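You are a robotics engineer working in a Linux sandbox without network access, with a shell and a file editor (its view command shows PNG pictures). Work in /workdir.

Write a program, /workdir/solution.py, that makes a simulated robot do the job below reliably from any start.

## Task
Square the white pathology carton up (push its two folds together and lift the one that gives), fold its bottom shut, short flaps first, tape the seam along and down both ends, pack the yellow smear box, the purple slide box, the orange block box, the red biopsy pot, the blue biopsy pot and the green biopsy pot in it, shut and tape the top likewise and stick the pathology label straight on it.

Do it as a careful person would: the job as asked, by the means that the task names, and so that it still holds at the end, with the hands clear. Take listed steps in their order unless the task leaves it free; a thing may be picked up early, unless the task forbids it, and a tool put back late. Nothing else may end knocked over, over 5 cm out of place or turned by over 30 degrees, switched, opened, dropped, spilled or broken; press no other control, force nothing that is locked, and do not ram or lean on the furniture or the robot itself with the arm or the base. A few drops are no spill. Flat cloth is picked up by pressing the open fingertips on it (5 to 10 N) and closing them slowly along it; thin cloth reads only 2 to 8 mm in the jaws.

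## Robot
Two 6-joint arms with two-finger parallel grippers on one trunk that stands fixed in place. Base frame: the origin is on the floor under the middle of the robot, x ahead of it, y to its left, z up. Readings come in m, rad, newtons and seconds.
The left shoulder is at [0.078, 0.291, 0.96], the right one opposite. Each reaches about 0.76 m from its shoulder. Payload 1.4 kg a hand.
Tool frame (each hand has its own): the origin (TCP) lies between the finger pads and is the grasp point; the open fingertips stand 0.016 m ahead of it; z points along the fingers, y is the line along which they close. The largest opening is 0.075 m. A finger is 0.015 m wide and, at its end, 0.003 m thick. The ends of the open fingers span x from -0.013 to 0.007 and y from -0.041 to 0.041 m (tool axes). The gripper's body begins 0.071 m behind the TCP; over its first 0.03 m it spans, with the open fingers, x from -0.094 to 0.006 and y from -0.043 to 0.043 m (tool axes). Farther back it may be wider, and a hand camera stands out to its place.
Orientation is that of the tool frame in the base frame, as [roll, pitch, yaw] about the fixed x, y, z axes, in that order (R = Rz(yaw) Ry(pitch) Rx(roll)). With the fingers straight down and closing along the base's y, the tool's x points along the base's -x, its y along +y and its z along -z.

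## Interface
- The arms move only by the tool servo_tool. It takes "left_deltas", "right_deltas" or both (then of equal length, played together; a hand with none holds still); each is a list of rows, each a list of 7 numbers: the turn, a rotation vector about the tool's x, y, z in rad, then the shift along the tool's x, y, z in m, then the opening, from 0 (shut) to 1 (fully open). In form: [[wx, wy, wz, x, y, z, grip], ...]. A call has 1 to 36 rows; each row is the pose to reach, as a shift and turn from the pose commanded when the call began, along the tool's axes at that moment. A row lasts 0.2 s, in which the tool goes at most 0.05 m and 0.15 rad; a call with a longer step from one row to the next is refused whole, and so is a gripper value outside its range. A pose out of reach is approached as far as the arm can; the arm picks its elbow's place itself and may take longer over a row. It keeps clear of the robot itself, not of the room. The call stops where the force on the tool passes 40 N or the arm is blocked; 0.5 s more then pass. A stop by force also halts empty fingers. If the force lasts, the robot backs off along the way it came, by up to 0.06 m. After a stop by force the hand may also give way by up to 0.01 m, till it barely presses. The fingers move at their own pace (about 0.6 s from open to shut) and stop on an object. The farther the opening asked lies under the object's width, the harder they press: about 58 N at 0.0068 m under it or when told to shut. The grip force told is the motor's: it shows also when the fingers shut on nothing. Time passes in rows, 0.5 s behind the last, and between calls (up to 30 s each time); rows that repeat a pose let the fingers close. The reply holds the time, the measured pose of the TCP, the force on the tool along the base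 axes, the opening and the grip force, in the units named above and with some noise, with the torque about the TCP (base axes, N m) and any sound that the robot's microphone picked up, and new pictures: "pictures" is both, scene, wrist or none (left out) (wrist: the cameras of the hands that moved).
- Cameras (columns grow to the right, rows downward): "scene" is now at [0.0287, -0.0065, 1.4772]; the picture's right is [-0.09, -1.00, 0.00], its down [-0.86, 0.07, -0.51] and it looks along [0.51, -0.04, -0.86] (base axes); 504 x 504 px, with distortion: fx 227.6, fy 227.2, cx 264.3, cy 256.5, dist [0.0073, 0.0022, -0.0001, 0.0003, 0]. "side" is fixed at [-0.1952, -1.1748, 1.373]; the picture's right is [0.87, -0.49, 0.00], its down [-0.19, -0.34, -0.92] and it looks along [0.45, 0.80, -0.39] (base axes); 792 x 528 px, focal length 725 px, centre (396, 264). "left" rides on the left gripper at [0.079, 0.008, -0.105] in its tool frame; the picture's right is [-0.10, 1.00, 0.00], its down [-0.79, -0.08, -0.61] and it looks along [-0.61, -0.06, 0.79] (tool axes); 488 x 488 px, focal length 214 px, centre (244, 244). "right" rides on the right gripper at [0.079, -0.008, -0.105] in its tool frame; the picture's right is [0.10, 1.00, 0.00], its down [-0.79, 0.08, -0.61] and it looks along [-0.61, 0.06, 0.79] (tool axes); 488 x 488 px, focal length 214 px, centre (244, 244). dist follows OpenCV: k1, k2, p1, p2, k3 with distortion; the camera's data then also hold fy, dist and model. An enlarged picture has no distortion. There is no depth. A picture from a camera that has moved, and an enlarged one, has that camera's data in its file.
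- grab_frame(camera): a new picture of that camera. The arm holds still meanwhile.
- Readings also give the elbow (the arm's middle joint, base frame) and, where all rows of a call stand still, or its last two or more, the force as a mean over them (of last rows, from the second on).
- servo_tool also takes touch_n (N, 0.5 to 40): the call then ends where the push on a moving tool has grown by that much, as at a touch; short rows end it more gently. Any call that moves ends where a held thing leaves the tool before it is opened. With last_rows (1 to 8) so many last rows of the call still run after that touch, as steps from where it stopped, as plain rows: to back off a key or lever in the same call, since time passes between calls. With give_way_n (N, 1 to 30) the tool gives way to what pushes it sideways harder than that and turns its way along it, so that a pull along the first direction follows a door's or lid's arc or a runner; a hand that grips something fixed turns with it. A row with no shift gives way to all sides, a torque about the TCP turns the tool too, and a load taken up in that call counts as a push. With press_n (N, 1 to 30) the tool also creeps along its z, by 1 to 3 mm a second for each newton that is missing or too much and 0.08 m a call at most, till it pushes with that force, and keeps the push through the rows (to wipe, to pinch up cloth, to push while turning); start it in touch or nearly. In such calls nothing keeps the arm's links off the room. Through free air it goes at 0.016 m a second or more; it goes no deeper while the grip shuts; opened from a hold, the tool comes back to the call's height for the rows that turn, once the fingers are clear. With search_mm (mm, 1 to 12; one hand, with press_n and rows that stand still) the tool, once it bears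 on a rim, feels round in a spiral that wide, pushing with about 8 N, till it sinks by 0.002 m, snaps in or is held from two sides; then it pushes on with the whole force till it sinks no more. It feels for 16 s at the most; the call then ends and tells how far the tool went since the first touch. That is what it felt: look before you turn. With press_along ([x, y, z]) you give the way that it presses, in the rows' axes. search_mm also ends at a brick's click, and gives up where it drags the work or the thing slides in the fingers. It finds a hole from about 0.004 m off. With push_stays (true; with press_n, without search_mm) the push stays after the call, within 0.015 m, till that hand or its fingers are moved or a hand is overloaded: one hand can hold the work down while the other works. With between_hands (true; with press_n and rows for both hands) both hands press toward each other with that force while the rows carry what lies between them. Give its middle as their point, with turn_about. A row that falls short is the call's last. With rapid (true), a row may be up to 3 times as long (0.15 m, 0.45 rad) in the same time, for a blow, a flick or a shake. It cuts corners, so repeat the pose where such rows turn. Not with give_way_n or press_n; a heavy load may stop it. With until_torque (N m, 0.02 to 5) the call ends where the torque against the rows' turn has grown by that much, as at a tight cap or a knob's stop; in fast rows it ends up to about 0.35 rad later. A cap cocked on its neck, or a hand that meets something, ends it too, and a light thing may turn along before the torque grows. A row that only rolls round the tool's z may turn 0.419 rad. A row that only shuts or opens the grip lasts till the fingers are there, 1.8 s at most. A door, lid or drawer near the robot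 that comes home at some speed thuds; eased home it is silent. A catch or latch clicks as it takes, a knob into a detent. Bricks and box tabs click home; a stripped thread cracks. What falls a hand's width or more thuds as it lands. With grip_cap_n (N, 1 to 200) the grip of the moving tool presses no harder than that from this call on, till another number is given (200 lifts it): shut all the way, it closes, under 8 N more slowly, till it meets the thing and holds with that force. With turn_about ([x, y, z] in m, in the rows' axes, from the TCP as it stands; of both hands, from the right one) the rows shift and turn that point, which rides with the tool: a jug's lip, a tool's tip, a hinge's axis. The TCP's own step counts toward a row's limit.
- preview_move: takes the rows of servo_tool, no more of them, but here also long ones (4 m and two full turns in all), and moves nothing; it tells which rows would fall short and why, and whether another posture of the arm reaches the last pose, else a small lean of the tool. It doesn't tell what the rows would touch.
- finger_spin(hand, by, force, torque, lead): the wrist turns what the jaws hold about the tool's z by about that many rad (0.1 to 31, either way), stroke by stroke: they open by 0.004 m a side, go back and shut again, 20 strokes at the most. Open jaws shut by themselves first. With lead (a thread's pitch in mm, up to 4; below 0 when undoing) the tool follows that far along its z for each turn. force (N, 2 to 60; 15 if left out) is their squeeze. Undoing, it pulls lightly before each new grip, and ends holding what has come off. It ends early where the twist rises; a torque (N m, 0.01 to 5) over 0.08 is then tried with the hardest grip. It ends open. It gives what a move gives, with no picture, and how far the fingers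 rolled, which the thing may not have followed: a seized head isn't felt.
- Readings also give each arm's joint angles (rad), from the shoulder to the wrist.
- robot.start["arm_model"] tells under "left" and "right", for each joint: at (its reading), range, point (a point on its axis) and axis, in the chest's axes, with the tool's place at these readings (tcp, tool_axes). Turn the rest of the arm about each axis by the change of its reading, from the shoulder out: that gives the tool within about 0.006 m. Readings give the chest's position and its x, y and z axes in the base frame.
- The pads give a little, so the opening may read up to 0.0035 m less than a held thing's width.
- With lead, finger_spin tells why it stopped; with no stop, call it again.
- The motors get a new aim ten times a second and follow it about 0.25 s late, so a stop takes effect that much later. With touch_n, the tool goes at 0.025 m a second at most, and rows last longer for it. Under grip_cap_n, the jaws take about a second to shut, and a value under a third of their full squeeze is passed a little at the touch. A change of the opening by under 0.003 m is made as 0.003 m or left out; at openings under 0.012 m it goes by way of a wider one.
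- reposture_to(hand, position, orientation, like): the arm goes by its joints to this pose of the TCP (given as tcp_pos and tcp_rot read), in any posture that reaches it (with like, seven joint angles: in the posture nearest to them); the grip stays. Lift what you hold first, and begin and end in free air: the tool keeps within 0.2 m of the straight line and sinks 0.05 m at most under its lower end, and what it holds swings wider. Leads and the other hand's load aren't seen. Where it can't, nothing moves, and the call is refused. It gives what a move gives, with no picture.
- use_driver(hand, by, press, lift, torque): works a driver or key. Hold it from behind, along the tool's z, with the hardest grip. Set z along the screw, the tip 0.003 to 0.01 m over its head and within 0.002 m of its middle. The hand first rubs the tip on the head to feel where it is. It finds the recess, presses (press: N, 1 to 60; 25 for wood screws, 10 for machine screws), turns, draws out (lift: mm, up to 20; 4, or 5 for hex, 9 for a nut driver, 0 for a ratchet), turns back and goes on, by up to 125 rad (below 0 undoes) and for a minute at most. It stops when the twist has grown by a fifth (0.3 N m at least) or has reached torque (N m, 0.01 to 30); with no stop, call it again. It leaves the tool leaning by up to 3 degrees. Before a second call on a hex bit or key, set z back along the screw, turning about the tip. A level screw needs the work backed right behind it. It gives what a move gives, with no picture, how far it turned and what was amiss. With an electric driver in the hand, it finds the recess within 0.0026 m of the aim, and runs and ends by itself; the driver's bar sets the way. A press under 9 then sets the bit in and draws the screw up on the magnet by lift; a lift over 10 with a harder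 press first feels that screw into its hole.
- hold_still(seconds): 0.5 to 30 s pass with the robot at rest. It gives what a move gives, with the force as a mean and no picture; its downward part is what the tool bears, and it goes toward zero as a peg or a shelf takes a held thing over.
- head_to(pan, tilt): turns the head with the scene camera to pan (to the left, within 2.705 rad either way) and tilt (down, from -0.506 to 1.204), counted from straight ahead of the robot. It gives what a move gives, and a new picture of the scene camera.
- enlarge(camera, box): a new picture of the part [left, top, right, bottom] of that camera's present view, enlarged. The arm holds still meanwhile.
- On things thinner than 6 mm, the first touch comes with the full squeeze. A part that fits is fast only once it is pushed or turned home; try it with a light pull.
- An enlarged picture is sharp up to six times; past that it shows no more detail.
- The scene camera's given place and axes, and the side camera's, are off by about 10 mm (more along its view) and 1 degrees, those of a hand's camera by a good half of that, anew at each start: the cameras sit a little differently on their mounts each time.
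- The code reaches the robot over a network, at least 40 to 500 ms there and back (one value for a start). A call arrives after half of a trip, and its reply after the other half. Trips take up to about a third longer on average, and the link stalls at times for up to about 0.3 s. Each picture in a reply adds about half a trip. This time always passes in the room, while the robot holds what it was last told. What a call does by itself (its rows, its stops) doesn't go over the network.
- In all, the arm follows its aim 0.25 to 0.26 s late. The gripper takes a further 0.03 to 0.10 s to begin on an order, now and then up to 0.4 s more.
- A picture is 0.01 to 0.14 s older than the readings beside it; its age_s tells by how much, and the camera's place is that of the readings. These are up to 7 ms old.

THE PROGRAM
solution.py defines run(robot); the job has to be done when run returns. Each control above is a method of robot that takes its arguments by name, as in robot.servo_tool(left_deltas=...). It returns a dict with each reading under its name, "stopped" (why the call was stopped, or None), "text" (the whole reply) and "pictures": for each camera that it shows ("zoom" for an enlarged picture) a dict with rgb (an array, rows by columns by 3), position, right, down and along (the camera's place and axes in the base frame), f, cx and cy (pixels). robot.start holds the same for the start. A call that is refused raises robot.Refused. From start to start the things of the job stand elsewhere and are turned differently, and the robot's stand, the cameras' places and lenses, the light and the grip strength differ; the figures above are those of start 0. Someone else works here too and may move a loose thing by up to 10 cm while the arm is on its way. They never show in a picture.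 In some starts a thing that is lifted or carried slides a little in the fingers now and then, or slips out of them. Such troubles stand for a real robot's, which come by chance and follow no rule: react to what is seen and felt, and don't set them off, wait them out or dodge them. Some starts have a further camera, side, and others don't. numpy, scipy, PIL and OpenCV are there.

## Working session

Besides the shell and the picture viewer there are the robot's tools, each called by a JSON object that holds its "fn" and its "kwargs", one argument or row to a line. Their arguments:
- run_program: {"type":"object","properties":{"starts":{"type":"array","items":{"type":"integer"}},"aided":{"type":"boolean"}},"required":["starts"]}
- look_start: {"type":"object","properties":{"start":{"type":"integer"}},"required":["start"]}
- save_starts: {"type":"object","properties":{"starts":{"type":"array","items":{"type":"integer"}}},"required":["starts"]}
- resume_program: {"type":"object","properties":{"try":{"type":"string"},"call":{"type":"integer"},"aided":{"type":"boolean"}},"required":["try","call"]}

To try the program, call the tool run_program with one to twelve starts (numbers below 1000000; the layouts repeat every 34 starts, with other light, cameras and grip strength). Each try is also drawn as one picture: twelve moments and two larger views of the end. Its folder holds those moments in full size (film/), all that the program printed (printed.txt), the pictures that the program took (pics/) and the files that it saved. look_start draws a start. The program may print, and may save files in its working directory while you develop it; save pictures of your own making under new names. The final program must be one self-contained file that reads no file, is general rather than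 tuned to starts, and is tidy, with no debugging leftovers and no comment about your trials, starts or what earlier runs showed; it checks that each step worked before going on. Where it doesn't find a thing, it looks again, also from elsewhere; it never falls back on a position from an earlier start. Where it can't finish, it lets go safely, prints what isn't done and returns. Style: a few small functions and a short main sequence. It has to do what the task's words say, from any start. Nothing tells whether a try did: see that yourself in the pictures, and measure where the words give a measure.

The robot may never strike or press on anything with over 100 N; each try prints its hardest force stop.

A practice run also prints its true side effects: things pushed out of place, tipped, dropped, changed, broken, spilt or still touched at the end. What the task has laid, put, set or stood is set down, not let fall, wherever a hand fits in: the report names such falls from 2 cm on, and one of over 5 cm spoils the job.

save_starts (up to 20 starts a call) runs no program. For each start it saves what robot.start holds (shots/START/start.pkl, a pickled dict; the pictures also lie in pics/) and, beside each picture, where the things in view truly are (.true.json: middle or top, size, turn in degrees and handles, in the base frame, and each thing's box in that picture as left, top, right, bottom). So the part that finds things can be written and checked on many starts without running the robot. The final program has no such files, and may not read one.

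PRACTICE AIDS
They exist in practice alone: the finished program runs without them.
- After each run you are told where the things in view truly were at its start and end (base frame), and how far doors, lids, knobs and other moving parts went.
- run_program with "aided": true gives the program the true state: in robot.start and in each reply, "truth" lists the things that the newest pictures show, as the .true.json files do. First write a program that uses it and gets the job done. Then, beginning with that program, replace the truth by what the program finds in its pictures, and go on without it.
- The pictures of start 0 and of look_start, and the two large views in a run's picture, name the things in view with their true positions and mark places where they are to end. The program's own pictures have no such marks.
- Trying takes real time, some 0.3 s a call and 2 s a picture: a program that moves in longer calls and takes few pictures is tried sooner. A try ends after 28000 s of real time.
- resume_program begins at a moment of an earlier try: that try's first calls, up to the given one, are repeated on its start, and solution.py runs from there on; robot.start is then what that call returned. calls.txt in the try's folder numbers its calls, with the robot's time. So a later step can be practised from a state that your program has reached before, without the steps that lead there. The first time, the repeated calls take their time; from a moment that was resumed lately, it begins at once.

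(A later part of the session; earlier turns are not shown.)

```bash
cd /workdir && cat src/c_job.py
```

```text
# ---------------------------------------------------------------- the carton

TIP = np.array([-0.0035, 0, 0.016])
FOLDING, TAPING, LABELLING = Pose((0.425, 0), 20, 0), Pose((0.508, -0.016), 55, 0), Pose((0.49, 0), 20, 0)


def approach(bot, find, poses, close_up=lambda: None, known=None):
    """Bring hands to the poses (p, R, grip) that belong to a thing, and look again from there until it stays where it is."""
    thing, before = known or find(), None
    for _ in range(5):
        for h, pose in poses(thing).items():
            bot.travel(h, *pose[:3])
        if before is not None and thing.off(before) < 0.025:
            bot.settle(*poses(thing), tries=3)
            return thing
        before, thing = thing, close_up() or find()
    raise Trouble('a thing does not stay in its place')


def put_down(bot, h, p, R, grip):
    """Set what a hand holds down, with the tool at this pose, and let go of it."""
    arm = bot.arm[h]
    arm.tip = np.zeros(3)
    bot.travel(h, p + 0.035 * Z, R, speed=0.15)
    bot.settle(h)
    bot.go(h, p + 0.003 * Z, speed=0.05)
    arm.drop()
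    bot.move({h: [(p,), (p,), (p, R, grip), (p,), (p,), (p + 0.06 * Z,)]}, grip_cap_n=200)


def withdraw(bot):
    """Lift what is held, stop pressing, let go, put the held things back and bring the hands aside."""
    for h, arm in sorted(bot.arm.items(), key=lambda item: -item[1].weight):
        arm.restart()
        if not arm.holds(arm.span):
            arm.drop()
        if not arm.weight:
            bot.go(h, grip=max(arm.grip, 0.3), rest=3, grip_cap_n=200)
        for step in [0.035 * Z] * 4 if arm.weight else [0.004 * Z - 0.02 * arm.R[:, 2]] * 3:
            with contextlib.suppress(NoWay):
                bot.go(h, arm.goal + step, speed=0.08, rest=0)
    bot.park()
    for h, arm in bot.arm.items():
        if arm.weight:
            put_down(bot, h, *arm.source, min(1, (arm.span + 0.025) / 0.075))
    bot.park()


def persist(bot, step, tries=3):
    """Do a step; when it does not work, withdraw and begin it again."""
    for attempt in range(tries):
        bot.tries = attempt
        try:
            return step()
        except Trouble as trouble:
            dev('retry', trouble)
            with contextlib.suppress(Trouble):
                withdraw(bot)
            if attempt == tries - 1:
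                raise


def slide_flat(bot, scene):
    """Press on the flat carton with both hands and slide it to where they can get at its folds."""
    needs = np.vstack([patch(0.1, 0.16), grid([-0.03, 0.015], [0.198, -0.208], [0])])
    goal = scene.spot(Pose((0.42, 0), 5, TABLE), needs, 30, 16)

    def pressing(flat, share=0, z=None, force=0):
        swing, z = np.clip(goal.angle - flat.angle, -45, 45), z or 0.05 + 0.15 * sind(scene.gape)
        start, line = (Pose(flat.top + t * (goal.top - flat.top), swing * (t - 0.5), TABLE) for t in (0, share))
        pitches = {s: np.interp(start.at(0, 0.1 * s, 0)[0], [0.3, 0.38, 0.52, 0.62], [3, 25, 25, 40]) for _, s in ENDS}
        return {h: (line.at(0, 0.1 * s, z), lean(line.U, -s * line.V, pitches[s], 20), 0, -force * Z) for h, s in ENDS}

    for _ in range(5):
        flat = scene.find_flat()
        if scene.gape > 20 or flat.off(goal) < 0.035 and np.diff(scene.lack(np.array([goal.values, flat.values]), needs)) < 0.006:
            return
        bot.use(TIP)
        flat = approach(bot, scene.find_flat, pressing, known=flat)
        beyond = 1 + 0.005 / flat.off(goal)
        bot.both([pressing(flat, 0, 0.009), pressing(flat, 0, 0.009, 6)], speed=0.04)
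        bot.both([pressing(flat, share, 0.009, 6) for share in (0.3, 0.7, beyond)], speed=0.05)
        bot.both([pressing(flat, beyond, 0.009), pressing(flat, beyond)], speed=0.08)
        scene.expect_box(Pose(goal.top, flat.angle + np.clip(goal.angle - flat.angle, -45, 45), TABLE))


def swung(flat, a):
    """How far the right fold has moved when the carton is a degrees open."""
    return 0.15 * ((1 - cosd(a)) * flat.V + sind(a) * Z)


def diagonal(a):
    return np.hypot(0.22 + 0.15 * cosd(a), 0.15 * sind(a))


def touch_folds(bot, scene, height):
    """Set the left fingertips on the table against one fold, and a right fingertip against the other, so high over the table."""
    left, right = bot.arm['left'], bot.arm['right']

    def at_folds(flat, z=0.05):
        frames = {tilt: turn(np.radians(tilt) * flat.U) @ lean(flat.U, flat.V, 20) for tilt in (-38, -32, -26, 16)}
        tilt = max((-38, -32, -26), key=lambda tilt: bot.leeway('left', [(flat.at(0, 0.197, 0.003), frames[tilt])], 0, ['carton']) - tilt / 2500)
        return {'left': (flat.at(0, 0.197, z + 0.003), frames[tilt], 0), 'right': (flat.at(0, -0.198, z) + swung(flat, scene.gape), frames[16], 1)}

    left.tip, right.tip = np.array([0.002, -0.003, 0.016]), np.array([0.002, -0.0375, 0.016])
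    flat = approach(bot, scene.find_flat, at_folds)
    bot.both([at_folds(flat, 0.02)])
    bot.settle()
    bot.move({h: [pose, (None, None, None, -3 * Z)] for h, pose in at_folds(flat, 0).items()}, speed=0.03)
    pl, pr = np.r_[left.goal[:2], left.at[2]], np.r_[right.goal[:2], right.at[2] + height]
    for inward in (0.001, 0.005, 0.01, 0.016):
        bot.go('right', pr + inward * flat.V, push=NO_PUSH, speed=0.02)
        for _ in range(2):
            if abs(right.at[2] - pr[2]) > 0.001:
                bot.settle('right', within=0, tries=1)
    bot.go('left', pl - 0.012 * flat.V, speed=0.015)
    bot.move({'left': [(None, None, None, -4 * flat.V - 2 * Z)], 'right': [(None, None, None, 4 * flat.V)]}, speed=0.03)
    dev('say', 'touch', np.linalg.norm(right.at - left.at), right.at[2] - pr[2], left.at[2], pr[2], np.degrees(np.arcsin(left.R[:, 2] @ flat.V)), flat.values, scene.gape)
    return flat


def lift_fold(bot, flat, gape, most):
    """Push the two folds together and lift the right one, with less force as the carton gives. Tells where that fold lay."""
    left, right = bot.arm['left'], bot.arm['right']
    start, excess = right.at - swung(flat, gape), np.linalg.norm(right.at - left.at) - diagonal(gape)
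    most = min(most, 0.15 / right.softness(flat.V))
    steps = [(gape + min(0.7 * force, 11), force) for force in np.linspace(8, most, 6)] + [(a, most) for a in (16, 22, 29, 37, 46, 55) if a > gape + 12]

    def gives(a, force):
        p = start + swung(flat, a) - 0.012 * Z * np.clip(a / 45 - 0.2, 0, 1)
        push = force * unit(np.r_[right.at[:2], p[2]] - left.at)
        bot.move({'left': [(None, None, None, push * [1, 1, 0] - 3 * Z)], 'right': [(p, None, None, -push)]}, speed=0.04)
        slip = diagonal(a) + excess - np.linalg.norm(right.at - left.at) - 0.0007 * (force - 4)
        dev('gape', a, force, slip, right.at - start)
        return -0.02 < slip < 0.018

    if abs(excess) < 0.016 and all(gives(a, min(force, 5.6 / sind(a))) for a, force in steps):
        return start
    bot.move({'left': [(None, None, None, -2 * flat.V - 2 * Z)], 'right': [(None, None, None, 2 * flat.V)]})
    bot.move({'left': [(left.at, None, None, NO_PUSH)], 'right': [(start + swung(flat, gape + 4), None, None, flat.V)]}, speed=0.06)
    bot.move({'left': [(left.goal + 0.01 * flat.V,)], 'right': [(right.goal - 0.02 * flat.V, None, None, NO_PUSH)]}, speed=0.06)
    raise Trouble('the carton does not open')


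def square_up(bot, scene):
    """Open the carton and fold it past square, as it springs back."""
    def fold(a, along, down):
        return start + swung(flat, a) - 0.012 * Z, None, None, along * flat.V - down * Z

    slide_flat(bot, scene)
    height, force = ((0.0075, 22), (0.006, 26), (0.009, 26))[bot.tries % 3]
    flat = touch_folds(bot, scene, height)
    start = lift_fold(bot, flat, scene.gape, force)
    angles = [a for a in range(60, 96, 5) if a > scene.gape + 10]
    bot.move({'left': [(None, None, None, -2 * flat.V - 3 * Z)], 'right': [fold(a, max(2, 10 - a / 10), (a - 47) / 6) for a in angles]}, speed=0.06)
    bot.go('right', *fold(98, 0.5, 10))
    dev('square')
    bot.move({'left': [(None, None, None, NO_PUSH), (bot.arm['left'].goal + 0.03 * flat.V + 0.04 * Z,)]})
    scene.expect_box(flat.moved(0, 0.075).raised(LYING))
    try:
        bot.park('left')
        bot.move({'right': [fold(a, 0, 10) for a in range(100, 121, 5)]}, speed=0.06)
        bot.move({'right': [fold(a, 0, 8) for a in range(125, 141, 5)]}, speed=0.06, rest=30)
        dev('overfolded')
        bot.move({'right': [fold(a, 0, 2) for a in range(140, 84, -5)]}, speed=0.08)
        bot.move({'right': [(fold(a, 0, 0)[0] + way, None, None, NO_PUSH) for a, way in ((85, 0.005 * Z), (75, 0.012 * Z), (85, 0.05 * (Z - flat.V)))]}, speed=0.05)
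        bot.park()
        dev('left')
        scene.find_box()
        if abs(scene.skew) > 12:
            raise Trouble('the carton springs back')
    except Trouble:
        scene.gape = 70
        scene.expect_box(flat)
        raise


def overturn(bot, scene, move, goal):
    """Make a move that is to leave the carton at the goal with its open end showing, and see which way up it is then."""
    before = scene.box, scene.flaps
    try:
        move()
    except Trouble as trouble:
        dev('retry', trouble)
        withdraw(bot)
    scene.expect_box(goal)
    bot.park()
    if not scene.shows_box(goal, np.zeros(4)):
        scene.shows_box(*before)
        raise Trouble('the carton has not turned over')


def stand_up(bot, scene, rim):
    """Pinch the upper flap at the lying carton's near end, and stand the carton with that end up."""
    box = scene.spot(FOLDING.raised(rim), swing=15)

    def way(tube, side, pitch, skew):
        def across(U, pitch):
            return frame(sind(pitch) * U - cosd(pitch) * Z, side * np.cross(Z, U))

        def tilted(a, up):
            tall = rim - TABLE + 0.068
            return box.at(0.153 * cosd(a) - tall * sind(a) - 0.0765, 0, TABLE - rim + tall * cosd(a) + 0.153 * sind(a) + up), across(box.U, 25 + 0.25 * a)

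        R = across(tube.U, pitch)
        p = tube.at(-0.0505, 0, 0) - 0.056 * R[:, 2]
        low, inward = p - 0.044 * cosd(pitch) * Z, 0.4 * side * max(-side * p[1], 0) * np.array([0, 1, 0])
        poses = [(low - 0.05 * tube.U, R), (low, R), (p, R), (p + 0.11 * Z + inward, R), tilted(20, 0.03), tilted(20, -0.002)]
        return [(p, R @ turn([0, np.radians(skew), 0])) for p, R in poses + [tilted(a, -0.005) for a in (15, 8, 0)]]

    def carry():
        holds = [(h, side, pitch, skew) for skew in (0, 20, -20) for pitch in (55, 42, 68) for h, side in ENDS[::-1]]
        merits = [min(0.008, bot.leeway(h, way(scene.box, *hold), 1, ['carton'])) - k / 5000 for k, (h, *hold) in enumerate(holds)]
        h, *hold = holds[np.argmax(merits)]
        dev('stand', h, hold, max(merits))
        arm = bot.arm[h]
        poses = way(approach(bot, scene.find_box, lambda tube: {h: (*way(tube, *hold)[0], 1)}, known=scene.box), *hold)
        bot.move({h: poses[1:3]}, speed=0.06)
        bot.go(h, grip=0, rest=7, grip_cap_n=20)
        bot.move({h: poses[3:5]}, speed=0.12)
        dev('carried')
        bot.move({h: poses[5:6]}, speed=0.04)
        bot.go(h, grip=0.4, rest=2, grip_cap_n=200)
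        bot.move({h: poses[6:]}, speed=0.06)
        bot.go(h, arm.goal - 0.06 * arm.R[:, 2], grip=0.6)

    bot.use(np.zeros(3))
    scene.find_box()
    overturn(bot, scene, carry, box)


def on_flap(hinge, inward, R, a, force, grip=0, radius=0.057):
    """The fingertip's waypoint for pressing a flap to a degrees from upright."""
    along, out = sind(a) * inward + cosd(a) * Z, sind(a) * Z - cosd(a) * inward
    gap = 0.002 + 0.0095 * abs(R[:, 0] @ out) + 0.003 * abs(R[:, 1] @ out)
    return hinge + radius * along + gap * out, R, grip, -force * out


def plough(bot, scene, h, side):
    """Push a short flap in, with the other hand behind the carton."""
    other = HANDS[h == 'left']

    def ready(box):
        n = -side * box.V
        R = lean(-n, box.U, 53, 15) if other == 'left' else lean(-n, box.U, 35, 20) @ yawed(180)
        return {other: (box.at(0, -0.149 * side, -0.04), R, 1),
                h: (box.at(0.012, 0.1865 * side, 0.035), lean(n, box.U, 2.5 * side - 7.5, 25), 0)}

    bot.use(TIP)
    box = approach(bot, scene.find_box, ready)
    U, n, R = box.U, -side * box.V, bot.arm[h].R
    hinge, stop = box.at(0.012, 0.1115 * side, 0), box.at(0, -0.119 * side, -0.04)
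    bot.go(other, stop, speed=0.1)
    bot.settle()
    way = [(hinge - 0.045 * n + 0.033 * Z,), (hinge - 0.015 * n + 0.033 * Z, R, 0, 2.5 * n - 3 * Z), (hinge + 0.02 * n + 0.033 * Z,)]
    way += [on_flap(hinge, n, R, 60, 4.5)] + [on_flap(hinge, n, lean(n, U, 0, 20), a, 4.5) for a in (75, 90)]
    bot.move({h: way, other: [(stop, None, 1, -f * n) for f in (0, 2, 2, 1.5, 0.5, 0)]}, speed=0.04)
    dev('ploughed')
    bot.move({h: [on_flap(hinge, n, lean(n, U, 0, 20), a, 0) for a in (70, 50)] + [(hinge + 0.11 * Z - 0.03 * n, lean(n, U, 20, 30))],
              other: [(stop,), (stop,), (stop + 0.04 * n + 0.03 * Z,)]}, speed=0.1)
    scene.expect_flap(LEFT if side > 0 else RIGHT, 45)


def fold_short_flaps(bot, scene):
    """Plough each short flap in, then fold both far past square, as they spring back."""
    def pressed(box, a, force, up=0):
        pitch = np.interp(a, [110, 135, 160], [38, 32, 19])
        return {h: on_flap(box.at(0.012, 0.1115 * s, up), -s * box.V, lean(-s * box.V, box.U, pitch, 17), a, force, radius=0.06) for h, s in ENDS}

    shift_box(bot, scene, FOLDING, 0.05, 15)
    for (h, side), flap in zip(ENDS[::-1], (RIGHT, LEFT)):
        if scene.flaps[flap] < 25:
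            plough(bot, scene, h, side)
    bot.use(TIP)
    box = approach(bot, scene.find_box, lambda box: pressed(box, 30, 0, 0.03))
    bot.both([pressed(box, 45, 0), pressed(box, 70, 4)] + [pressed(box, a, a / 24) for a in (90, 105, 120, 135)], speed=0.05, rest=2)
    dev('overfolded')
    bot.both([pressed(box, a, 0) for a in (110, 90, 75)] + [pressed(box, 75, 0, 0.085)], speed=0.1)
    for flap in (LEFT, RIGHT):
        scene.expect_flap(flap, 85)
    bot.park()
    scene.find_box(LEFT, RIGHT)
    if min(scene.flaps[[LEFT, RIGHT]]) < 65:
        raise Trouble('the short flaps do not stay down')


def pinched(box, side, a, back=0, down=0):
    """The left hand's waypoint for holding a long flap by its left end, folded to a degrees."""
    along = cosd(a) * Z - side * sind(a) * box.U
    R = turn(np.radians(10) * (a / 84) ** 3 * box.U) @ frame(-cosd(20) * box.V - sind(20) * along, -along)
    return box.at(0.0765 * side, 0.086, 0) + 0.045 * along - back * R[:, 2], R, None, -down * Z


def pinch(bot, scene, h, pose):
    """Close a hand's fingertips on a flap; pose gives the waypoint for a carton and a distance back along the fingers."""
    bot.arm[h].tip = TIP
    box = approach(bot, scene.find_box, lambda box: {h: (*pose(box, 0.06)[:2], 0.5)})
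    bot.move({h: [pose(box, 0)]}, speed=0.08)
    bot.go(h, grip=0, rest=6, grip_cap_n=30)
    return box


def let_go(bot, h):
    arm = bot.arm[h]
    bot.go(h, grip=0.4, rest=3, grip_cap_n=200)
    bot.go(h, arm.goal - 0.06 * arm.R[:, 2])


def shift_box(bot, scene, place, within=0.025, swing=0):
    """Slide the carton to a place by a long flap, in as many pinches as the hands need for it."""
    def held(box, end, side, pitch, back=0):
        a = max(scene.flaps[FAR if side > 0 else NEAR], 0)
        along, out = cosd(a) * Z - side * sind(a) * box.U, end * box.V
        R = frame(-cosd(pitch) * out - sind(pitch) * along, sind(pitch) * out - cosd(pitch) * along)
        return box.at(0.0765 * side, 0.045 * end, 0) + 0.048 * along - back * R[:, 2], R

    def path(box):
        return [Pose(values, values[2], box.top[2]) for values in np.linspace(box.values, goal.values, 7)]

    def merit(h, *hold):
        poses = [held(scene.box, *hold, 0.06)] + [held(box, *hold) for box in path(scene.box)]
        count = next((k for k, pose in enumerate(poses) if bot.leeway(h, [pose], 0.5, ['carton']) < 0.002), len(poses))
        return count - 1 if count < len(poses) or bot.arm[h].reaches(held(goal, *hold, 0.06)) else count - 1.5

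    goal = scene.spot(place.raised(scene.box.top[2]), swing=swing)
    bot.use(TIP)
    for _ in range(5):
        if scene.find_box().off(goal) < within:
            return
        bot.park()
        ways = [(h, end, side * end, pitch) for pitch in (48, 33, 65, 85) for side in (1, -1) for h, end in ENDS]
        count, _, (h, *hold) = max((merit(*way), -k, way) for k, way in enumerate(ways))
        dev('way', count, h, hold)
        if count < 2:
            break
        stops = path(pinch(bot, scene, h, lambda box, back: held(box, *hold, back)))[1:int(count)]
        bot.move({h: [held(box, *hold) for box in stops]}, speed=0.06, spin=0.35)
        scene.expect_box(stops[-1], 0, scene.flaps)
        let_go(bot, h)
    raise Trouble('the carton cannot be slid to its place')


def fold_long_flap(bot, scene, side):
    """Fold a long flap with a pinch; for the first, the right fingers keep the short flaps out of its way."""
    flap = FAR if side > 0 else NEAR
    start, first = max(scene.flaps[flap], 0), max(scene.flaps[[FAR, NEAR]]) < 20
    bot.park('right')
    box = pinch(bot, scene, 'left', lambda box, back: pinched(box, side, start, back))
    if first:
        bot.arm['right'].tip = TIP
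        bot.travel('right', box.at(-0.012 * side, 0, 0.1), lean(box.U, box.V, 36), 1)
        bot.go('right', box.at(-0.012 * side, 0, 0.035))
        bot.settle('right')
        bot.go('right', box.at(-0.012 * side, 0, -0.018), speed=0.05)
    with contextlib.suppress(Stopped):
        bot.move({'left': [pinched(box, side, a, 0, 4) for a in np.linspace(start, 45, 4)[1:]]}, speed=0.05, spin=0.4)
    if first:
        bot.move({'right': [(box.at(-0.015, 0, 0.1),), (box.at(-0.06, -0.06, 0.13),)]})
    with contextlib.suppress(Stopped):
        bot.move({'left': [pinched(box, side, a, 0, 6) for a in (60, 72, 84)]}, spin=0.4, rest=40)
    dev('84')
    bot.move({'left': [pinched(box, side, a) for a in (65, 45)]}, spin=0.4)
    let_go(bot, 'left')
    scene.expect_flap(flap, 43)


def fold_long_flaps(bot, scene):
    shift_box(bot, scene, TAPING)
    for side, flap in ((1, FAR), (-1, NEAR)):
        if scene.flaps[flap] < 35:
            fold_long_flap(bot, scene, side)
    bot.park()
    scene.find_box(FAR, NEAR)
    if min(scene.flaps[[FAR, NEAR]]) < 35:
        raise Trouble('the long flaps do not stay down')


def hold_shut(bot, scene):
    """Press both long flaps shut with the open left fingers, one on each."""
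    arm = bot.arm['left']

    def over(box, z, grip=1, force=0, share=1):
        middle = 0.038 * (sind(scene.flaps[NEAR]) - sind(scene.flaps[FAR]))
        return box.at(share * middle, 0.06, z), lean(-box.V, box.U, 38), grip, -force * Z

    arm.tip = TIP
    for _ in range(3):
        box = approach(bot, lambda: scene.find_box(FAR, NEAR), lambda box: {'left': over(box, 0.08)})
        bot.move({'left': [over(box, 0.066)]}, speed=0.04)
        bot.settle('left', within=0.001)
        bot.move({'left': [over(box, 0.04), over(box, 0.025, 0.9, 6, 0.5), over(box, 0.01, 0.7, 18, 0)]}, speed=0.04, rest=3)
        scene.expect_box(box, 0, [90] * 4)
        dev('held')
        box = scene.find_box(FAR, NEAR)
        if min(scene.flaps[[FAR, NEAR]]) > 75:
            return box
        bot.move({'left': [(None, None, None, NO_PUSH), (arm.goal + 0.1 * Z,)]}, speed=0.06)
        scene.expect_box(box, 0, [43, 88] * 2)
    raise Trouble('the long flaps do not shut')


def clasped(p, angle, share=0, gap=0, force=5):
    """Waypoints for a finger pad of each hand on the carton's two ends; share is how far the hands have turned for carrying it."""
    U, V, _ = yawed(angle).T
    pitches, tilt = 15 + (1 - share) * np.array([25, 42]), 25 + 7 * share
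    return {h: (p + s * (0.113 + gap) * V, frame(cosd(tilt) * (sind(a) * U - cosd(a) * Z) - s * sind(tilt) * V, -cosd(a) * U - sind(a) * Z),
                1, -s * force * V) for (h, s), a in zip(ENDS, pitches)}


def clasp(bot, scene):
    """Take the shut carton between the hands by the near top corners of its ends. Gives the middle between them."""
    bot.park()
    for h, s in ENDS:
        bot.arm[h].tip = np.array([-0.003, s * 0.0375, 0.016])
    box = approach(bot, scene.find_box, lambda box: clasped(box.at(-0.075, 0, -0.002), box.angle, 0, 0.018))
    grip = box.moved(-0.061, 0, -0.015)
    bot.both([clasped(grip.top, box.angle, 0, 0.012, 0)], speed=0.06)
    bot.settle()
    carry_clasped(bot, [clasped(grip.top, box.angle, 0, -0.003, 0), clasped(grip.top, box.angle)], 0.03)
    dev('squeezed')
    return grip


def carry_clasped(bot, steps, speed=0.05):
    bot.both(steps, speed=speed)
    dev('say', 'clasp', np.linalg.norm(bot.arm['left'].at - bot.arm['right'].at))
    if np.linalg.norm(bot.arm['left'].at - bot.arm['right'].at) < 0.2:
        raise Trouble('the carton is not between the hands')


def unclasp(bot, p, angle, share):
    bot.both([clasped(p + up * Z, angle, share * part, gap, 0) for up, part, gap in ((0, 1, 0), (0, 1, 0.02), (0.05, 0.5, 0.03))], speed=0.08)


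def tip_over(bot, scene):
    """Lift the carton by its near side, and let it down on its far side."""
    tube = scene.spot(Pose((0.4865, 0), 8, LYING), patch(0.15, 0.113))
    edge = tube.moved(-0.1265, 0).raised(TABLE)

    def corner(a):
        return edge.at(0.213 * sind(a - 40), 0, 0.213 * cosd(a - 40))

    def carry():
        grip = clasp(bot, scene)
        lift = [clasped(np.r_[(grip.top + (corner(54) - grip.top) * t)[:2], corner(min(54 * t, 40))[2] + 0.012],
                        grip.angle + (edge.angle - grip.angle) * t, t) for t in np.linspace(0, 1, 7)[1:]]
        carry_clasped(bot, lift[:2])
        carry_clasped(bot, lift[2:])
        dev('hanging')
        bot.both([clasped(corner(a), edge.angle, 1) for a in range(54, 91, 9)], speed=0.05)
        dev('tipped')
        unclasp(bot, corner(90), edge.angle, 1)

    overturn(bot, scene, carry, tube)


def turn_box(bot, scene):
    """Slide the shut carton round to where the right hand can lay the label along it."""
    box = scene.spot(LABELLING.raised(UPRIGHT))
    grip, goal = clasp(bot, scene), box.moved(-0.061, 0, -0.015)
    carry_clasped(bot, [clasped(np.r_[values[:2], goal.top[2]], values[2]) for values in np.linspace(grip.values, goal.values, 6)[1:]])
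    dev('turned')
    unclasp(bot, goal.top, goal.angle, 0)
    scene.expect_box(box, 0, [90] * 4)
    bot.park()
    if scene.find_box().off(box) > 0.06:
        raise Trouble('the carton is not turned for the label')
```

```bash
cd /workdir && cat src/b_scene.py
```

```text
# ---------------------------------------------------------------- the things

NO_PANELS = np.zeros((0, 4, 3))
FAR, LEFT, NEAR, RIGHT = range(4)
GUN = {'roll': (0.128, 0.026, 0.052, 0.052, 0.03), 'nose': (0.2, -0.024, 0.048, 0.024, 0.03), 'handle': (0.005, 0, 0.07, 0.011, 0.015)}
TAPE_HUE = 30
UPTURNED, UPRIGHT, LYING = TABLE + 0.177, TABLE + 0.1025, TABLE + 0.153
ITEMS = {'yellow smear box': (50, (0.08, 0.04, 0.022)), 'purple slide box': (270, (0.082, 0.034, 0.03)),
         'orange block box': (23, (0.062, 0.046, 0.034)), 'red biopsy pot': (0, (0.042, 0.042, 0.042)),
         'blue biopsy pot': (218, (0.042, 0.042, 0.042)), 'green biopsy pot': (138, (0.042, 0.042, 0.042))}


class Pose:
    """A place with level axes U and V, turned by angle."""

    def __init__(self, centre, angle, height):
        self.top, self.angle = np.r_[centre[:2], height], angle
        self.axes = yawed(angle)
        self.U, self.V, _ = self.axes.T

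    @property
    def values(self):
        return np.r_[self.top[:2], self.angle]

    def at(self, u, v, z):
        return self.top + self.axes @ (u, v, z)

    def moved(self, u, v, z=0, angle=0):
        return Pose(self.at(u, v, 0), self.angle + angle, self.top[2] + z)

    def raised(self, height):
        return Pose(self.top, self.angle, height)

    def off(self, other):
        return np.linalg.norm(self.top - other.top) + 0.002 * abs(wrap(self.angle - other.angle))

    def block(self, u, v, low, high):
        return self.at(0, 0, (low + high) / 2), self.axes, np.array([u, v, (high - low) / 2])

    def spread(self, points):
        return self.top + np.asarray(points) @ self.axes.T


def grid(*lines):
    return np.stack(np.meshgrid(*lines), -1).reshape(-1, len(lines))


def patch(u, v, z=0):
    return grid(np.linspace(-u, u, 9), np.linspace(-v, v, 9), [z])


STANDING = patch(0.0765, 0.1115)


def poses_spread(places, points):
    """The points as they lie for each of many places (x, y, angle)."""
    return places[:, None] * [1, 1, 0] + points @ turn(np.radians(-places[:, 2:]) * Z)


def placed(values, height, segments, panels=NO_PANELS):
    pose = Pose(values, values[2], height)
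    return pose.spread(segments), pose.spread(panels)


def cuboid(top, height):
    return np.array([top] + [[a, b, b - height * Z, a - height * Z] for a, b in outline(top)])


def flat_wire(values):
    """The upper flaps of the flat carton, which may gape by an angle: U runs from its bottom flaps to its top flaps, V along its walls."""
    raised = 0.15 * np.array([0, 1 - cosd(values[3]), sind(values[3])])
    flaps = [np.array([(0.054 * s, v, 0.0125), (0.1265 * s, v, 0.0125), (0.1265 * s, w, z), (0.054 * s, w, z)]) + np.outer([1, 1, w < 0, w < 0], raised)
             for s in (-1, 1) for v, w, z in ((0.038, 0.183, 0.0075), (0.032, -0.183, 0.0125))]
    return placed(values, TABLE, np.vstack([outline(flap)[:3] for flap in flaps]))


def finger_wire():
    """The open fingers' outline as their own camera sees it, in the tool's axes."""
    inner = [(-0.04, 0.0388, -0.0245), (-0.0108, 0.0388, 0.016), (0.005, 0.0388, 0.016)]
    outer = [(0.005, 0.0409, 0.016), (0.006, 0.045, -0.0115), (0.006, 0.0525, -0.03)]
    finger = np.vstack([outline(inner)[:2], outline(outer)[:2]])
    return np.vstack([finger, finger * [1, -1, 1]]), NO_PANELS


def carton_wire(values, height):
    """The squared carton, from its rim's middle (its upper wall's when it lies, open end to the robot), skew and four flap angles."""
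    skew, flaps = values[3], values[4:]
    rim = rectangle((0, 0, 0), 0.0765 * np.array([cosd(skew), sind(skew), 0]), (0, 0.1115, 0))[[1, 2, 3, 0]]
    drop = (0.177 if height == LYING else height - TABLE) * Z
    panels = []
    for a, b, angle in zip(rim, np.roll(rim, -1, 0), flaps):
        run = unit(b - a)
        out = 0.076 * (cosd(angle) * Z + sind(angle) * np.cross(Z, run))
        panels += [[a + 0.003 * run, a + 0.003 * run + out, b - 0.003 * run + out, b - 0.003 * run], [a, a - drop, b - drop, b]]
    panels = np.array(panels)
    if height == LYING:
        panels = (panels - rim[:2].mean(0) + 0.0505 * Z) @ turn([0, np.pi / 2, 0]) + 0.0765 * (cosd(skew) - 1) * Z
    return placed(values, height, outline(*panels), panels)


def item_wire(values, size):
    top = rectangle((0, 0, 0), (size[0] / 2, 0, 0), (0, size[1] / 2, 0))
    if size[0] == size[1]:
        rings = [circle(-z * Z, r, count=16) for z, r in ((0, 0.021), (0.011, 0.021), (0.042, 0.0195))]
        inside = [rectangle(-0.021 * Z, 0.0205 * yawed(a)[0], 0.021 * Z) for a in (0, 45, 90, 135)]
        return placed(values * [1, 1, 0], TABLE + 0.004 + size[2], outline(*rings), inside)
    return placed(values, TABLE + 0.004 + size[2], outline(*cuboid(top, size[2])), cuboid(top, size[2]))


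def gun_wire(values):
    """The tape gun, from the middle of its handle: U points to the roller, and the roll is on the side of V."""
    rings = [circle(np.array([0.128, 0.026, 0.028]), r) for r in (0.054, 0.037)] + [circle(np.array([0.235, -0.034, 0.028]), 0.012, count=8)]
    return placed(values, TABLE + 0.029, outline(rectangle((0.007, 0, 0.013), (0.0645, 0, 0), (0, 0.0105, 0)), *rings))


def held_gun_wire():
    """The tape gun from any side, in its own axes: the roll, its hub, the handle and the tape that runs to the roller."""
    roll, handle = circle(np.array([0.128, 0.026, 0]), 0.055, count=20), rectangle((0.007, 0, 0), (0.0645, 0, 0), (0, 0.0105, 0))
    sides = np.array([[a - z * Z, b - z * Z, b + z * Z, a + z * Z] for ring, z in ((roll, 0.024), (handle, 0.014)) for a, b in outline(ring)])
    tape = rectangle((0.18, -0.037, 0), (0.05, -0.009, 0), 0.024 * Z)
    hub = circle(np.array([0.128, 0.026, 0.025]), 0.037)
    return np.vstack([outline(roll - 0.024 * Z, roll + 0.024 * Z, hub, *sides[-4:]), outline(tape)[::2]]), sides


def label_wire(values):
    """The label, whose free end points against U, and its feeder."""
    label, feeder = rectangle((0, 0, 0), (0.057, 0, 0), (0, 0.038, 0)), cuboid(rectangle((0.029, 0, -0.0015), (0.054, 0, 0), (0, 0.0585, 0)), 0.072)
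    sides = outline(*feeder[1:]).reshape(4, 4, 2, 3)[:, 1:3].reshape(-1, 2, 3)
    return placed(values, TABLE + 0.075, np.vstack([outline(label), outline(feeder[0])[:3], sides]), np.vstack([[label], feeder]))


def hued(rgb, hue, within=14, least=0.42):
    h, s, v = np.moveaxis(cv2.cvtColor(rgb.reshape(1, -1, 3) / 255, cv2.COLOR_RGB2HSV).reshape(rgb.shape), -1, 0)
    return (np.abs(wrap(h - hue)) < within) & (s > least) & (v > 0.18)


def pale(rgb):
    """Pixels of the carton's colour."""
    return (rgb.min(-1) > 0.84 * rgb.max(-1)) & (rgb[..., 0] > 0.94 * rgb[..., 1]) & (rgb.max(-1) > 95)


class Scene:
    """What the head camera shows, and where the things were last seen."""
    CELL = 0.004
    GRID = np.stack(np.meshgrid(np.arange(0.1, 1.0, CELL), np.arange(-0.85, 0.85, CELL), [0], indexing='ij'), -1)[:, :, 0]

    def __init__(self, bot):
        self.bot = bot
        self.mounts, self.gains = ({camera: np.full(size, value) for camera in ('scene', *HANDS)} for size, value in ((6, 0.0), (3, 1.0)))
        self.box = self.gun = self.label = self.rest = self.hold = None
        self.items, self.gape = {}, 0

    def view(self, picture, camera='scene', carrier=BASE):
        blind = np.vstack([np.column_stack(arm.body(arm.q)) + [0, 0, 0, 0.004 if h == camera else 0.01] for h, arm in self.bot.arm.items()])
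        return View(dict(picture, rgb=picture['rgb'] * self.gains[camera]), self.mounts[camera], blind, carrier)

    def hand_view(self, h):
        arm = self.bot.arm[h]
        view = self.view(self.bot.call('grab_frame', camera=h)['pictures'][h], h, arm.reading)
        view.place(self.mounts[h], (arm.pos, arm.rot))
        return view

    def look(self, point, size, pan=None):
        """An enlarged picture of so many metres round a point."""
        way = np.asarray(point) - [0, 0, 1.48]
        tilt = min(1.2, np.arctan2(-way[2], np.hypot(*way[:2]) - 0.03))
        whole = self.view(self.bot.call('head_to', pan=float(np.radians(bearing(way)) if pan is None else pan), tilt=float(tilt))['pictures']['scene'])
        half = min(size / 2 / whole.pixel_size(point), len(whole.rgb) / 2 - 1)
        middle = np.clip(whole.project(np.array(point)), half, len(whole.rgb) - half)
        box = np.r_[middle - half, middle + half].astype(int).tolist()
        return self.view(self.bot.call('enlarge', camera='scene', box=box)['pictures']['zoom'])

    def plan(self, view, z):
        """The picture as seen from above, for things of this height."""
        return view.sample(view.rgb, view.project(self.GRID + z * Z), cv2.BORDER_CONSTANT)

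    def cells(self, points):
        return np.round((points[..., :2] - self.GRID[0, 0, :2]) / self.CELL).astype(np.int32)

    def depth(self, mask):
        """How deep each cell lies in the mask."""
        inner, outer = (cv2.distanceTransform(m.astype(np.uint8), cv2.DIST_L2, 5) for m in (mask > 0, mask == 0))
        return self.CELL * (inner - outer)

    def room(self, points, firm, avoid):
        """How far the points keep from what stands on the table and from the blocks to avoid; the firm ones also from its edge."""
        i, j = np.moveaxis(np.clip(self.cells(points), 0, np.array(self.free.shape) - 1), -1, 0)
        gaps = [self.free[i, j], self.inside[i, j] + np.where(firm, 0.035, 1), *(distance(points, block) for block in avoid)]
        return np.min(gaps, axis=(0, -1))

    def lack(self, places, points):
        """For places (x, y, angle) of a thing that covers these points of the table, how much room is wanting."""
        gun = [self.bot.things[name] for name in GUN if name in self.bot.things]
        firm = (np.abs(points[:, 1]) < 0.5 * points[:, 1].max()) | (np.abs(points[:, 0]) < 0.04)
        return (0.035 - self.room(poses_spread(places, points + (TABLE + 0.025) * Z), firm, gun)).clip(0)

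    def spot(self, wanted, points=STANDING, swing=0, weight=8):
        """The pose next to the wanted one that has room for a thing."""
        line = np.arange(-0.15, 0.151, 0.01)
        offsets = grid(line, line, np.arange(-swing, swing + 1, 5))
        cost = 12 * ((offsets * [1.3, 1, 0.0025]) ** 2).sum(1) + weight * self.lack(wanted.values + offsets, points)
        values = wanted.values + offsets[cost.argmin()]
        return Pose(values, values[2], wanted.top[2])

    def calibrate(self):
        """Find how the head camera sits on its mount from the outline of the robot's own platform, and its colour cast."""
        views = [self.look([0.1, y, 0.85], 0.9, pan) for y, pan in ((0.25, 1.3), (-0.25, -1.3), (0, 0))]

        def platform(mount):
            for view in views:
                view.place(mount)
            return outline(rectangle((0.0426, 0, 0.854), (0.1216, 0, 0), (0, 0.4354, 0))), NO_PANELS

        self.mounts['scene'], seen, found = fit(platform, np.zeros(6), [0.02] * 3 + [0.03] * 3, views, (24, 16, 10, 6, 3, 3))
        if found.sum() < 0.5 * seen.sum():
            raise Trouble('the head camera cannot be calibrated')
        middle = self.plan(views[-1], TABLE)[70:150, 100:320]
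        self.gains['scene'] = np.array([137, 168, 157]) / np.median(middle[hued(middle, 145, 45, 0.09)], 0)

    def lookouts(self, h, flat):
        """Tool poses of all kinds from which a hand's camera sees the flat carton."""
        arm, chance, postures = self.bot.arm[h], np.random.default_rng(0), []
        for yaw, pitch, tilt, far in chance.uniform((-110, -15, -55, 0.24), (110, 75, 55, 0.36), (500, 4)):
            R = lean(*yawed(yaw).T[:2], pitch, tilt)
            eye = flat.top - far * R @ [-0.5, 0, 0.86]
            q = arm.chain.solve(eye - R @ [0.079, 0, -0.105], R) if eye[2] > TABLE + 0.15 else None
            if q is not None and arm.chain.slack(q) > 0.1 and self.bot.clearance(h, q, 1) > 0.04:
                postures.append(q)
        chosen = postures[:1]
        while len(chosen) < 14:
            chosen.append(max(postures, key=lambda q: np.linalg.norm((chosen - q) * [2, 2, 2, 1.4, 1.4, 1], axis=1).min()))
        return [arm.chain.pose(q) for q in sorted(chosen, key=lambda q: q[5])]

    def calibrate_hand(self, h):
        """Find the offsets of an arm's joints and base from its camera's pictures of the flat carton and of its own fingers."""
        arm, flat, shots = self.bot.arm[h], self.box, []
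        for p, R in self.lookouts(h, flat):
            with contextlib.suppress(NoWay):
                self.bot.travel(h, p, R, 1)
                self.bot.go(h, rest=0)
                shots.append((self.hand_view(h), arm.q))
        self.bot.park()
        bare, values = copy.copy(shots[0][0]), np.zeros(12)
        bare.blind = beads()

        def fingers(shift):
            bare.place(np.r_[shift, values[9:]])
            return finger_wire()

        def carton(values):
            for view, q in shots:
                p, R = arm.told.pose(q + values[:6])
                view.place(np.r_[shift, values[9:]], (p + values[6:9], R))
            return flat_wire(np.r_[flat.values, 0])

        for _ in range(2):
            shift = fit(fingers, np.zeros(3), [0.005] * 3, [bare], (16, 10, 6, 4, 3))[0]
            values, seen, found = fit(carton, np.zeros(12), [0.012] * 3 + [0.04] * 3 + [0.01, 0.01, 0.004] + [0.008] * 3,
                                      [view for view, _ in shots], (24, 24, 16, 10, 6, 4, 3))
        dev('hand', h, shots, shift, values, found.sum() / seen.sum())
        if self.find_flat().off(flat) > 0.006 or found.sum() < 0.45 * seen.sum():
            raise Trouble(f'the {h} arm cannot be calibrated')
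        arm.correct(values[:6], values[6:9])
        self.mounts[h] = np.r_[shift, values[9:]]
        white = np.median([view.sample(view.rgb, view.project(flat.spread(patch(0.06, 0.1)))) for view, _ in shots], (0, 1))
        self.gains[h] = self.gains[h] * white.mean() / white

    def patches(self, mask, size):
        """The middles of the patches on the table that fill a square of this size best."""
        fill = cv2.blur((mask & self.table).astype(np.float32), (round(size / self.CELL) | 1,) * 2)
        fill = cv2.GaussianBlur(fill, (0, 0), 1.5)
        for _ in range(3):
            middle = self.GRID.reshape(-1, 3)[fill.argmax()]
            if fill.max() > 0.15:
                yield middle[:2]
            fill[np.linalg.norm(self.GRID - middle, axis=-1) < size + 0.03] = 0

    def close_up(self, h, wire, pose):
        """A thing's pose as this arm has it, from the hand's own camera; None if it is not there."""
        view = self.hand_view(h)

        def raised(values):
            return [part + values[3] * Z for part in wire(values[:3])]

        fits = [fit(raised, view.search(raised, np.r_[pose.values, up], 0.016, 3), [0.008, 0.008, 3, 0.008], [view], (9, 6, 4, 3)) for up in (-0.008, 0, 0.008)]
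        values, seen, found = max(fits, key=lambda result: 2 * result[2].sum() - result[1].sum())
        dev('fit', 'close', view, raised, values, seen, found)
        if found.sum() > 0.72 * (seen.sum() + 4) and abs(values[3]) < 0.022:
            return Pose(values, values[2], pose.top[2] + values[3])

    def locate(self, name, wire, size, last, hints, proves, spread=()):
        """Fit a wire model where the thing was last; else at the hints from a wide picture, then again with the hands aside."""
        def guesses():
            if last is not None:
                yield last
            for pan in (0, -0.5, 0.5):
                view = self.look([0.45, 0, TABLE], 1.6, pan)
                for hint in hints(view):
                    yield view.search(wire, *hint)
                self.bot.park()

        for guess in guesses():
            view = self.look(wire(guess)[0].mean((0, 1)), size)
            values, seen, found = fit(wire, view.search(wire, guess, 0.028, 9), [0.01, 0.01, 4, *spread], [view], (7, 4, 3))
            dev("fit", name, view, wire, values, seen, found)
            values = proves(view, values, found.sum() / (seen.sum() + 4))
            if values is not None:
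                return values
        raise Unseen(f'the {name} is not seen')

    def find_flat(self):
        def hints(view):
            plan = self.plan(view, TABLE)
            return [(np.r_[p, 0, 0], 0.06, 90) for p in self.patches(pale(plan) & (plan.max(-1) > 140) & self.near, 0.25)]

        def proves(view, values, share):
            if self.box is None:
                ways = [values, values + [0, 0, 180, 0]]
                values = min(ways, key=lambda way: view.sample(view.tone, view.project(flat_wire(way)[0][::3].reshape(2, 4, 3).mean(1))).sum())
            elif share < 0.9:
                fits = [fit(flat_wire, view.search(flat_wire, np.r_[self.box.values, gape], 0.1, 24), [0.01, 0.01, 4, 0.2 + min(gape, 4)], [view], (7, 4, 3))
                        for gape in (0, 5, 10, 16, 24, 33, 44, 56, 70)]
                values, seen, found = max(fits, key=lambda result: 2 * result[2].sum() - result[1].sum())
                dev("fit", "gape", view, flat_wire, values, seen, found)
                share = found.sum() / (seen.sum() + 4)
            return values if share > 0.65 else None

        values = self.locate('flat carton', flat_wire, 0.55, self.box and np.r_[self.box.values, self.gape], hints, proves, [0.2 + min(self.gape, 4)])
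        self.gape = values[3] * (values[3] > 2)
        return self.expect_box(Pose(values, wrap(values[2]), TABLE))

    def find_box(self, *doubtful):
        """The squared carton, with its skew and the angles of its flaps; the doubtful flaps are looked for at every angle."""
        height = self.box.top[2]
        guess = np.r_[self.box.values, self.skew, self.flaps]

        def wire(values):
            return carton_wire(values, height)

        def hints(view):
            middles = [view.on_level(view.project(np.r_[p, TABLE]), (height + TABLE) / 2 + 0.02)
                       for p in self.patches(pale(self.plan(view, TABLE)) & (self.free > 0), 0.2)]
            return [(np.r_[p[:2], guess[2:]], 0.08, 87) for p in middles[:2]] + [(guess, 0.11, 45)]

        def proves(view, values, share):
            for k in 4 + np.array(doubtful if share > 0.6 else range(-1, 4), int):
                tried = np.arange(-36, 37, 2) if k == 3 else np.arange(-18, 20 if height == LYING else 110, 3)
                part = slice(None) if k == 3 else slice(8 * k - 32, 8 * k - 29)
                scores = [view.support(*wire(np.r_[values[:k], a, values[k + 1:]]), part) for a in tried]
                values[k] = tried[np.argmax((np.array(scores) + 3) * (1 + (k > 3) * np.exp(-((tried - guess[k]) / 12) ** 2)))]
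            values, seen, found = fit(wire, values, [0.005, 0.005, 2, 2, 3, 3, 3, 3], [view], (4, 3))
            dev("fit", "carton2", view, wire, values, seen, found)
            return values if found.sum() > 0.6 * (seen.sum() + 10) else None

        values = self.locate('carton', wire, 0.46, guess, hints, proves, (3, 6, 6, 6, 6))
        return self.expect_box(Pose(values, values[2], height), values[3], values[4:])

    def shows_box(self, box, flaps):
        """Whether the carton is found this way up, with its flaps about so."""
        self.expect_box(box, 0, flaps)
        with contextlib.suppress(Unseen):
            self.find_box()
            return np.abs(self.flaps - flaps).max() < 35
        return False

    def shows_tape(self):
        """Whether tape lies along the seam and down the end that faces the camera."""
        box = self.find_box()
        view, across = self.look(box.top, 0.4), [-0.012, 0, 0.012]
        parts = grid(across, np.linspace(-0.1, 0.1, 21), [0.003]), grid(across, [0.112], np.linspace(-0.025, -0.006, 8))
        shares = [self.coloured(view, box.spread(points), TAPE_HUE) for points in parts]
        dev('tape', view, shares)
        return shares[0] > 0.75 and shares[1] > 0.5

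    def box_close_up(self, h):
        return self.close_up(h, lambda values: carton_wire(np.r_[values, self.skew, self.flaps], self.box.top[2]), self.box)

    def expect_box(self, box, skew=0, flaps=(0, 0, 0, 0)):
        self.box, self.skew, self.flaps = box, skew, np.array(flaps, float)
        standing = 0.08, 0.113, -0.18, 0.004 + 0.076 * cosd(min(flaps))
        self.bot.things['carton'] = box.block(*{TABLE: (0.127, 0.186, 0, 0.012 + 0.15 * sind(self.gape)), LYING: (0.127, 0.113, -0.16, 0.003)}.get(box.top[2], standing))
        return box

    def expect_flap(self, flap, angle):
        self.flaps[flap] = angle
        self.expect_box(self.box, self.skew, self.flaps)

    def find_gun(self):
        def hints(view):
            hubs = self.patches(hued(self.plan(view, TABLE + 0.057), 0), 0.06)
            return [(np.r_[hub - (yawed(a) @ [0.128, 0.026, 0])[:2], a], 0.05, 24) for hub in list(hubs)[:1]
                    for a in [max(range(-180, 180, 6), key=lambda a: self.coloured(view, Pose(hub, a, TABLE + 0.04).spread(patch(0.06, 0.008) - [0.12, 0.026, 0]), 0))]]

        def proves(view, values, share):
            return values if share > 0.6 and self.coloured(view, Pose(values, values[2], TABLE + 0.042).spread(patch(0.05, 0.006)), 0) > 0.4 else None

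        values = self.locate('tape gun', gun_wire, 0.42, self.gun and self.gun.values, hints, proves)
        return self.expect_gun(Pose(values, values[2], TABLE + 0.029))

    def sight_gun(self, place, axes):
        """Where the middle of the held gun's handle is in the tool's axes, and how the gun's axes lie in them."""
        arm = self.bot.arm['right']

        def hold(values):
            lie = axes.T @ turn(values[3:])
            return axes.T @ values[:3] - place * lie[:, 0], lie

        def wire(values):
            middle, lie = hold(values)
            return [arm.pos + (middle + part @ lie.T) @ arm.rot.T for part in held_gun_wire()]

        with arm.bare():
            view = self.look(wire(np.zeros(6))[0].mean((0, 1)), 0.4)
        fits = [fit(wire, (along, 0, depth, 0, droop, 0), [0.005, 0.004, 0.006, 0.02, 0.06, 0.025], [view], (12, 8, 6, 4, 3))
                for along, depth, droop in grid([-0.012, 0, 0.012], [-0.02, -0.007, 0.007, 0.02], [-0.05, 0.08, 0.2])]
        values, seen, found = max(fits, key=lambda result: result[2].sum())
        dev('fit', 'held', view, wire, values, seen, found)
        if found.sum() < 0.5 * (seen.sum() + 4):
            raise Trouble('the tape gun is not in the hand')
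        return hold(values)

    def expect_gun(self, gun):
        self.gun = gun
        for name, (u, v, length, width, top) in GUN.items():
            self.bot.things[name] = gun.moved(u, v).block(length, width, -0.03, top)
        return gun

    def find_label(self):
        def hints(view):
            return [(np.r_[p, 0], 0.08, 180) for p in self.patches(self.plan(view, TABLE + 0.06).max(-1) < 80, 0.15)]

        values = self.locate('label', label_wire, 0.42, self.label and self.label.values, hints, lambda view, values, share: values if share > 0.65 else None)
        return self.expect_label(Pose(values, values[2], TABLE + 0.075))

    def sight_label(self, tip, along, slope):
        """By how much the label in the hand is shifted and turned from hanging straight from the tip at this slope."""
        axes = frame(cosd(slope) * along - sind(slope) * Z, np.cross(Z, along))
        side = np.array([(0.038, up, ahead) for ahead, up in ((-0.015, -0.0015), (0.023, 0.002), (0.061, 0.002), (0.099, 0))])
        rim = outline(np.vstack([side, side[::-1] * [-1, 1, 1]]))

        def wire(values):
            return tip + values[:3] + rim @ (turn(values[3:]) @ axes).T, NO_PANELS

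        view = self.look(tip + 0.04 * axes[:, 2], 0.3)
        fits = [fit(wire, np.r_[shift, 0, 0, 0], [0.006] * 3 + [0.05] * 3, [view], (14, 9, 6, 4, 3)) for shift in grid(*[[-0.007, 0, 0.007]] * 2, [0])]
        values, seen, found = max(fits, key=lambda result: result[2].sum())
        dev('fit', 'held', view, wire, values, seen, found)
        if found.sum() < 0.7 * (seen.sum() + 4):
            raise Unseen('the label is not seen in the hand')
        return values[:3], values[3:]

    def shows_label(self):
        """Whether the label lies on its feeder."""
        view, points = self.look(self.label.top, 0.3), self.label.spread(patch(0.04, 0.03))
        white = view.sample(view.rgb, view.project(points))[view.shows(points)].min(-1) > 110
        dev('say', 'white', white.sum(), len(white))
        return white.sum() > 0.4 * (len(white) + 4)

    def find_stuck_label(self):
        box = self.find_box()
        guess = box.moved(-0.034, 0, 0.0025, 90)

        def wire(values):
            return placed(values, guess.top[2], outline(rectangle((0, 0, 0), (0.057, 0, 0), (0, 0.038, 0))))

        values = self.locate('stuck label', wire, 0.25, guess.values, lambda view: [], lambda view, values, share: values if share > 0.6 else None)
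        return Pose(values, values[2], guess.top[2])

    def expect_label(self, label):
        self.label, self.bot.things['feeder'] = label, label.moved(0.015, 0).block(0.07, 0.06, -0.075, 0)
        return label

    def find_item(self, name):
        hue, size = ITEMS[name]
        top, last = TABLE + 0.004 + size[2], self.items.get(name)

        def hints(view):
            mask = hued(self.plan(view, top), hue, 11 + hue / 20, 0.35 if hue in (0, 138) else 0.2) & self.near
            mask &= distance(self.GRID + top * Z, self.gun.moved(0.09, 0.016).block(0.155, 0.063, -1, 1)) > 0.02
            return [(np.r_[p, 0], 0.024, 90 * (size[0] > size[1])) for p in self.patches(mask, size[1] + 0.01)]

        def proves(view, values, share):
            return values if share > 0.52 and self.coloured(view, Pose(values, values[2], top).spread(0.45 * patch(*size[:2])), hue) > 0.25 else None

        values = self.locate(name, lambda values: item_wire(values, size), 0.36, last and last.values, hints, proves)
        return self.expect_item(name, Pose(values, values[2] * (size[0] > size[1]), top))

    def expect_item(self, name, item):
        size = ITEMS[name][1]
        self.items[name], self.bot.things[name] = item, item.block(size[0] / 2, size[1] / 2, -size[2], 0)
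        return item

    def coloured(self, view, points, hue):
        """How many of the points that show have this hue."""
        seen = view.shows(points)
        return hued(view.sample(view.rgb, view.project(points)), hue, 11 + hue / 20, 0.35 if hue in (0, 138) else 0.12)[seen].sum() / (seen.sum() + 4)

    def survey(self):
        """Find the table, the things of the job, and what else stands on it."""
        view = self.look([0.45, 0, TABLE], 1.8, 0)
        plan = self.plan(view, TABLE)
        green = cv2.morphologyEx((hued(plan, 155, 28, 0.1) & ~hued(plan, 155, 28, 0.4)).astype(np.uint8), cv2.MORPH_OPEN, np.ones((3, 3)))
        parts = cv2.connectedComponents(green)[1]
        green = (parts == 1 + np.bincount(parts.ravel())[1:].argmax()).astype(np.uint8)
        self.table = cv2.fillConvexPoly(np.zeros_like(green), cv2.convexHull(cv2.findNonZero(green)), 1) > 0
        self.near = self.GRID[..., 0] < 0.72
        self.find_flat()
        self.home = self.find_gun()
        self.find_label()
        for name in ITEMS:
            self.find_item(name)
        for name in ('carton', *GUN):
            centre, axes, half = self.bot.things[name]
            corners = centre + (np.array(list(np.ndindex(2, 2, 2))) * 2 - 1) * (half + (0.006 if name == 'carton' else 0.016)) @ axes.T
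            cv2.fillConvexPoly(green, cv2.convexHull(self.cells(view.on_level(view.project(corners), TABLE))[:, ::-1].copy()), 1)
        self.free = self.depth(cv2.morphologyEx(green, cv2.MORPH_CLOSE, np.ones((3, 3))) | ~self.table)
        self.inside = self.depth(self.table)
```

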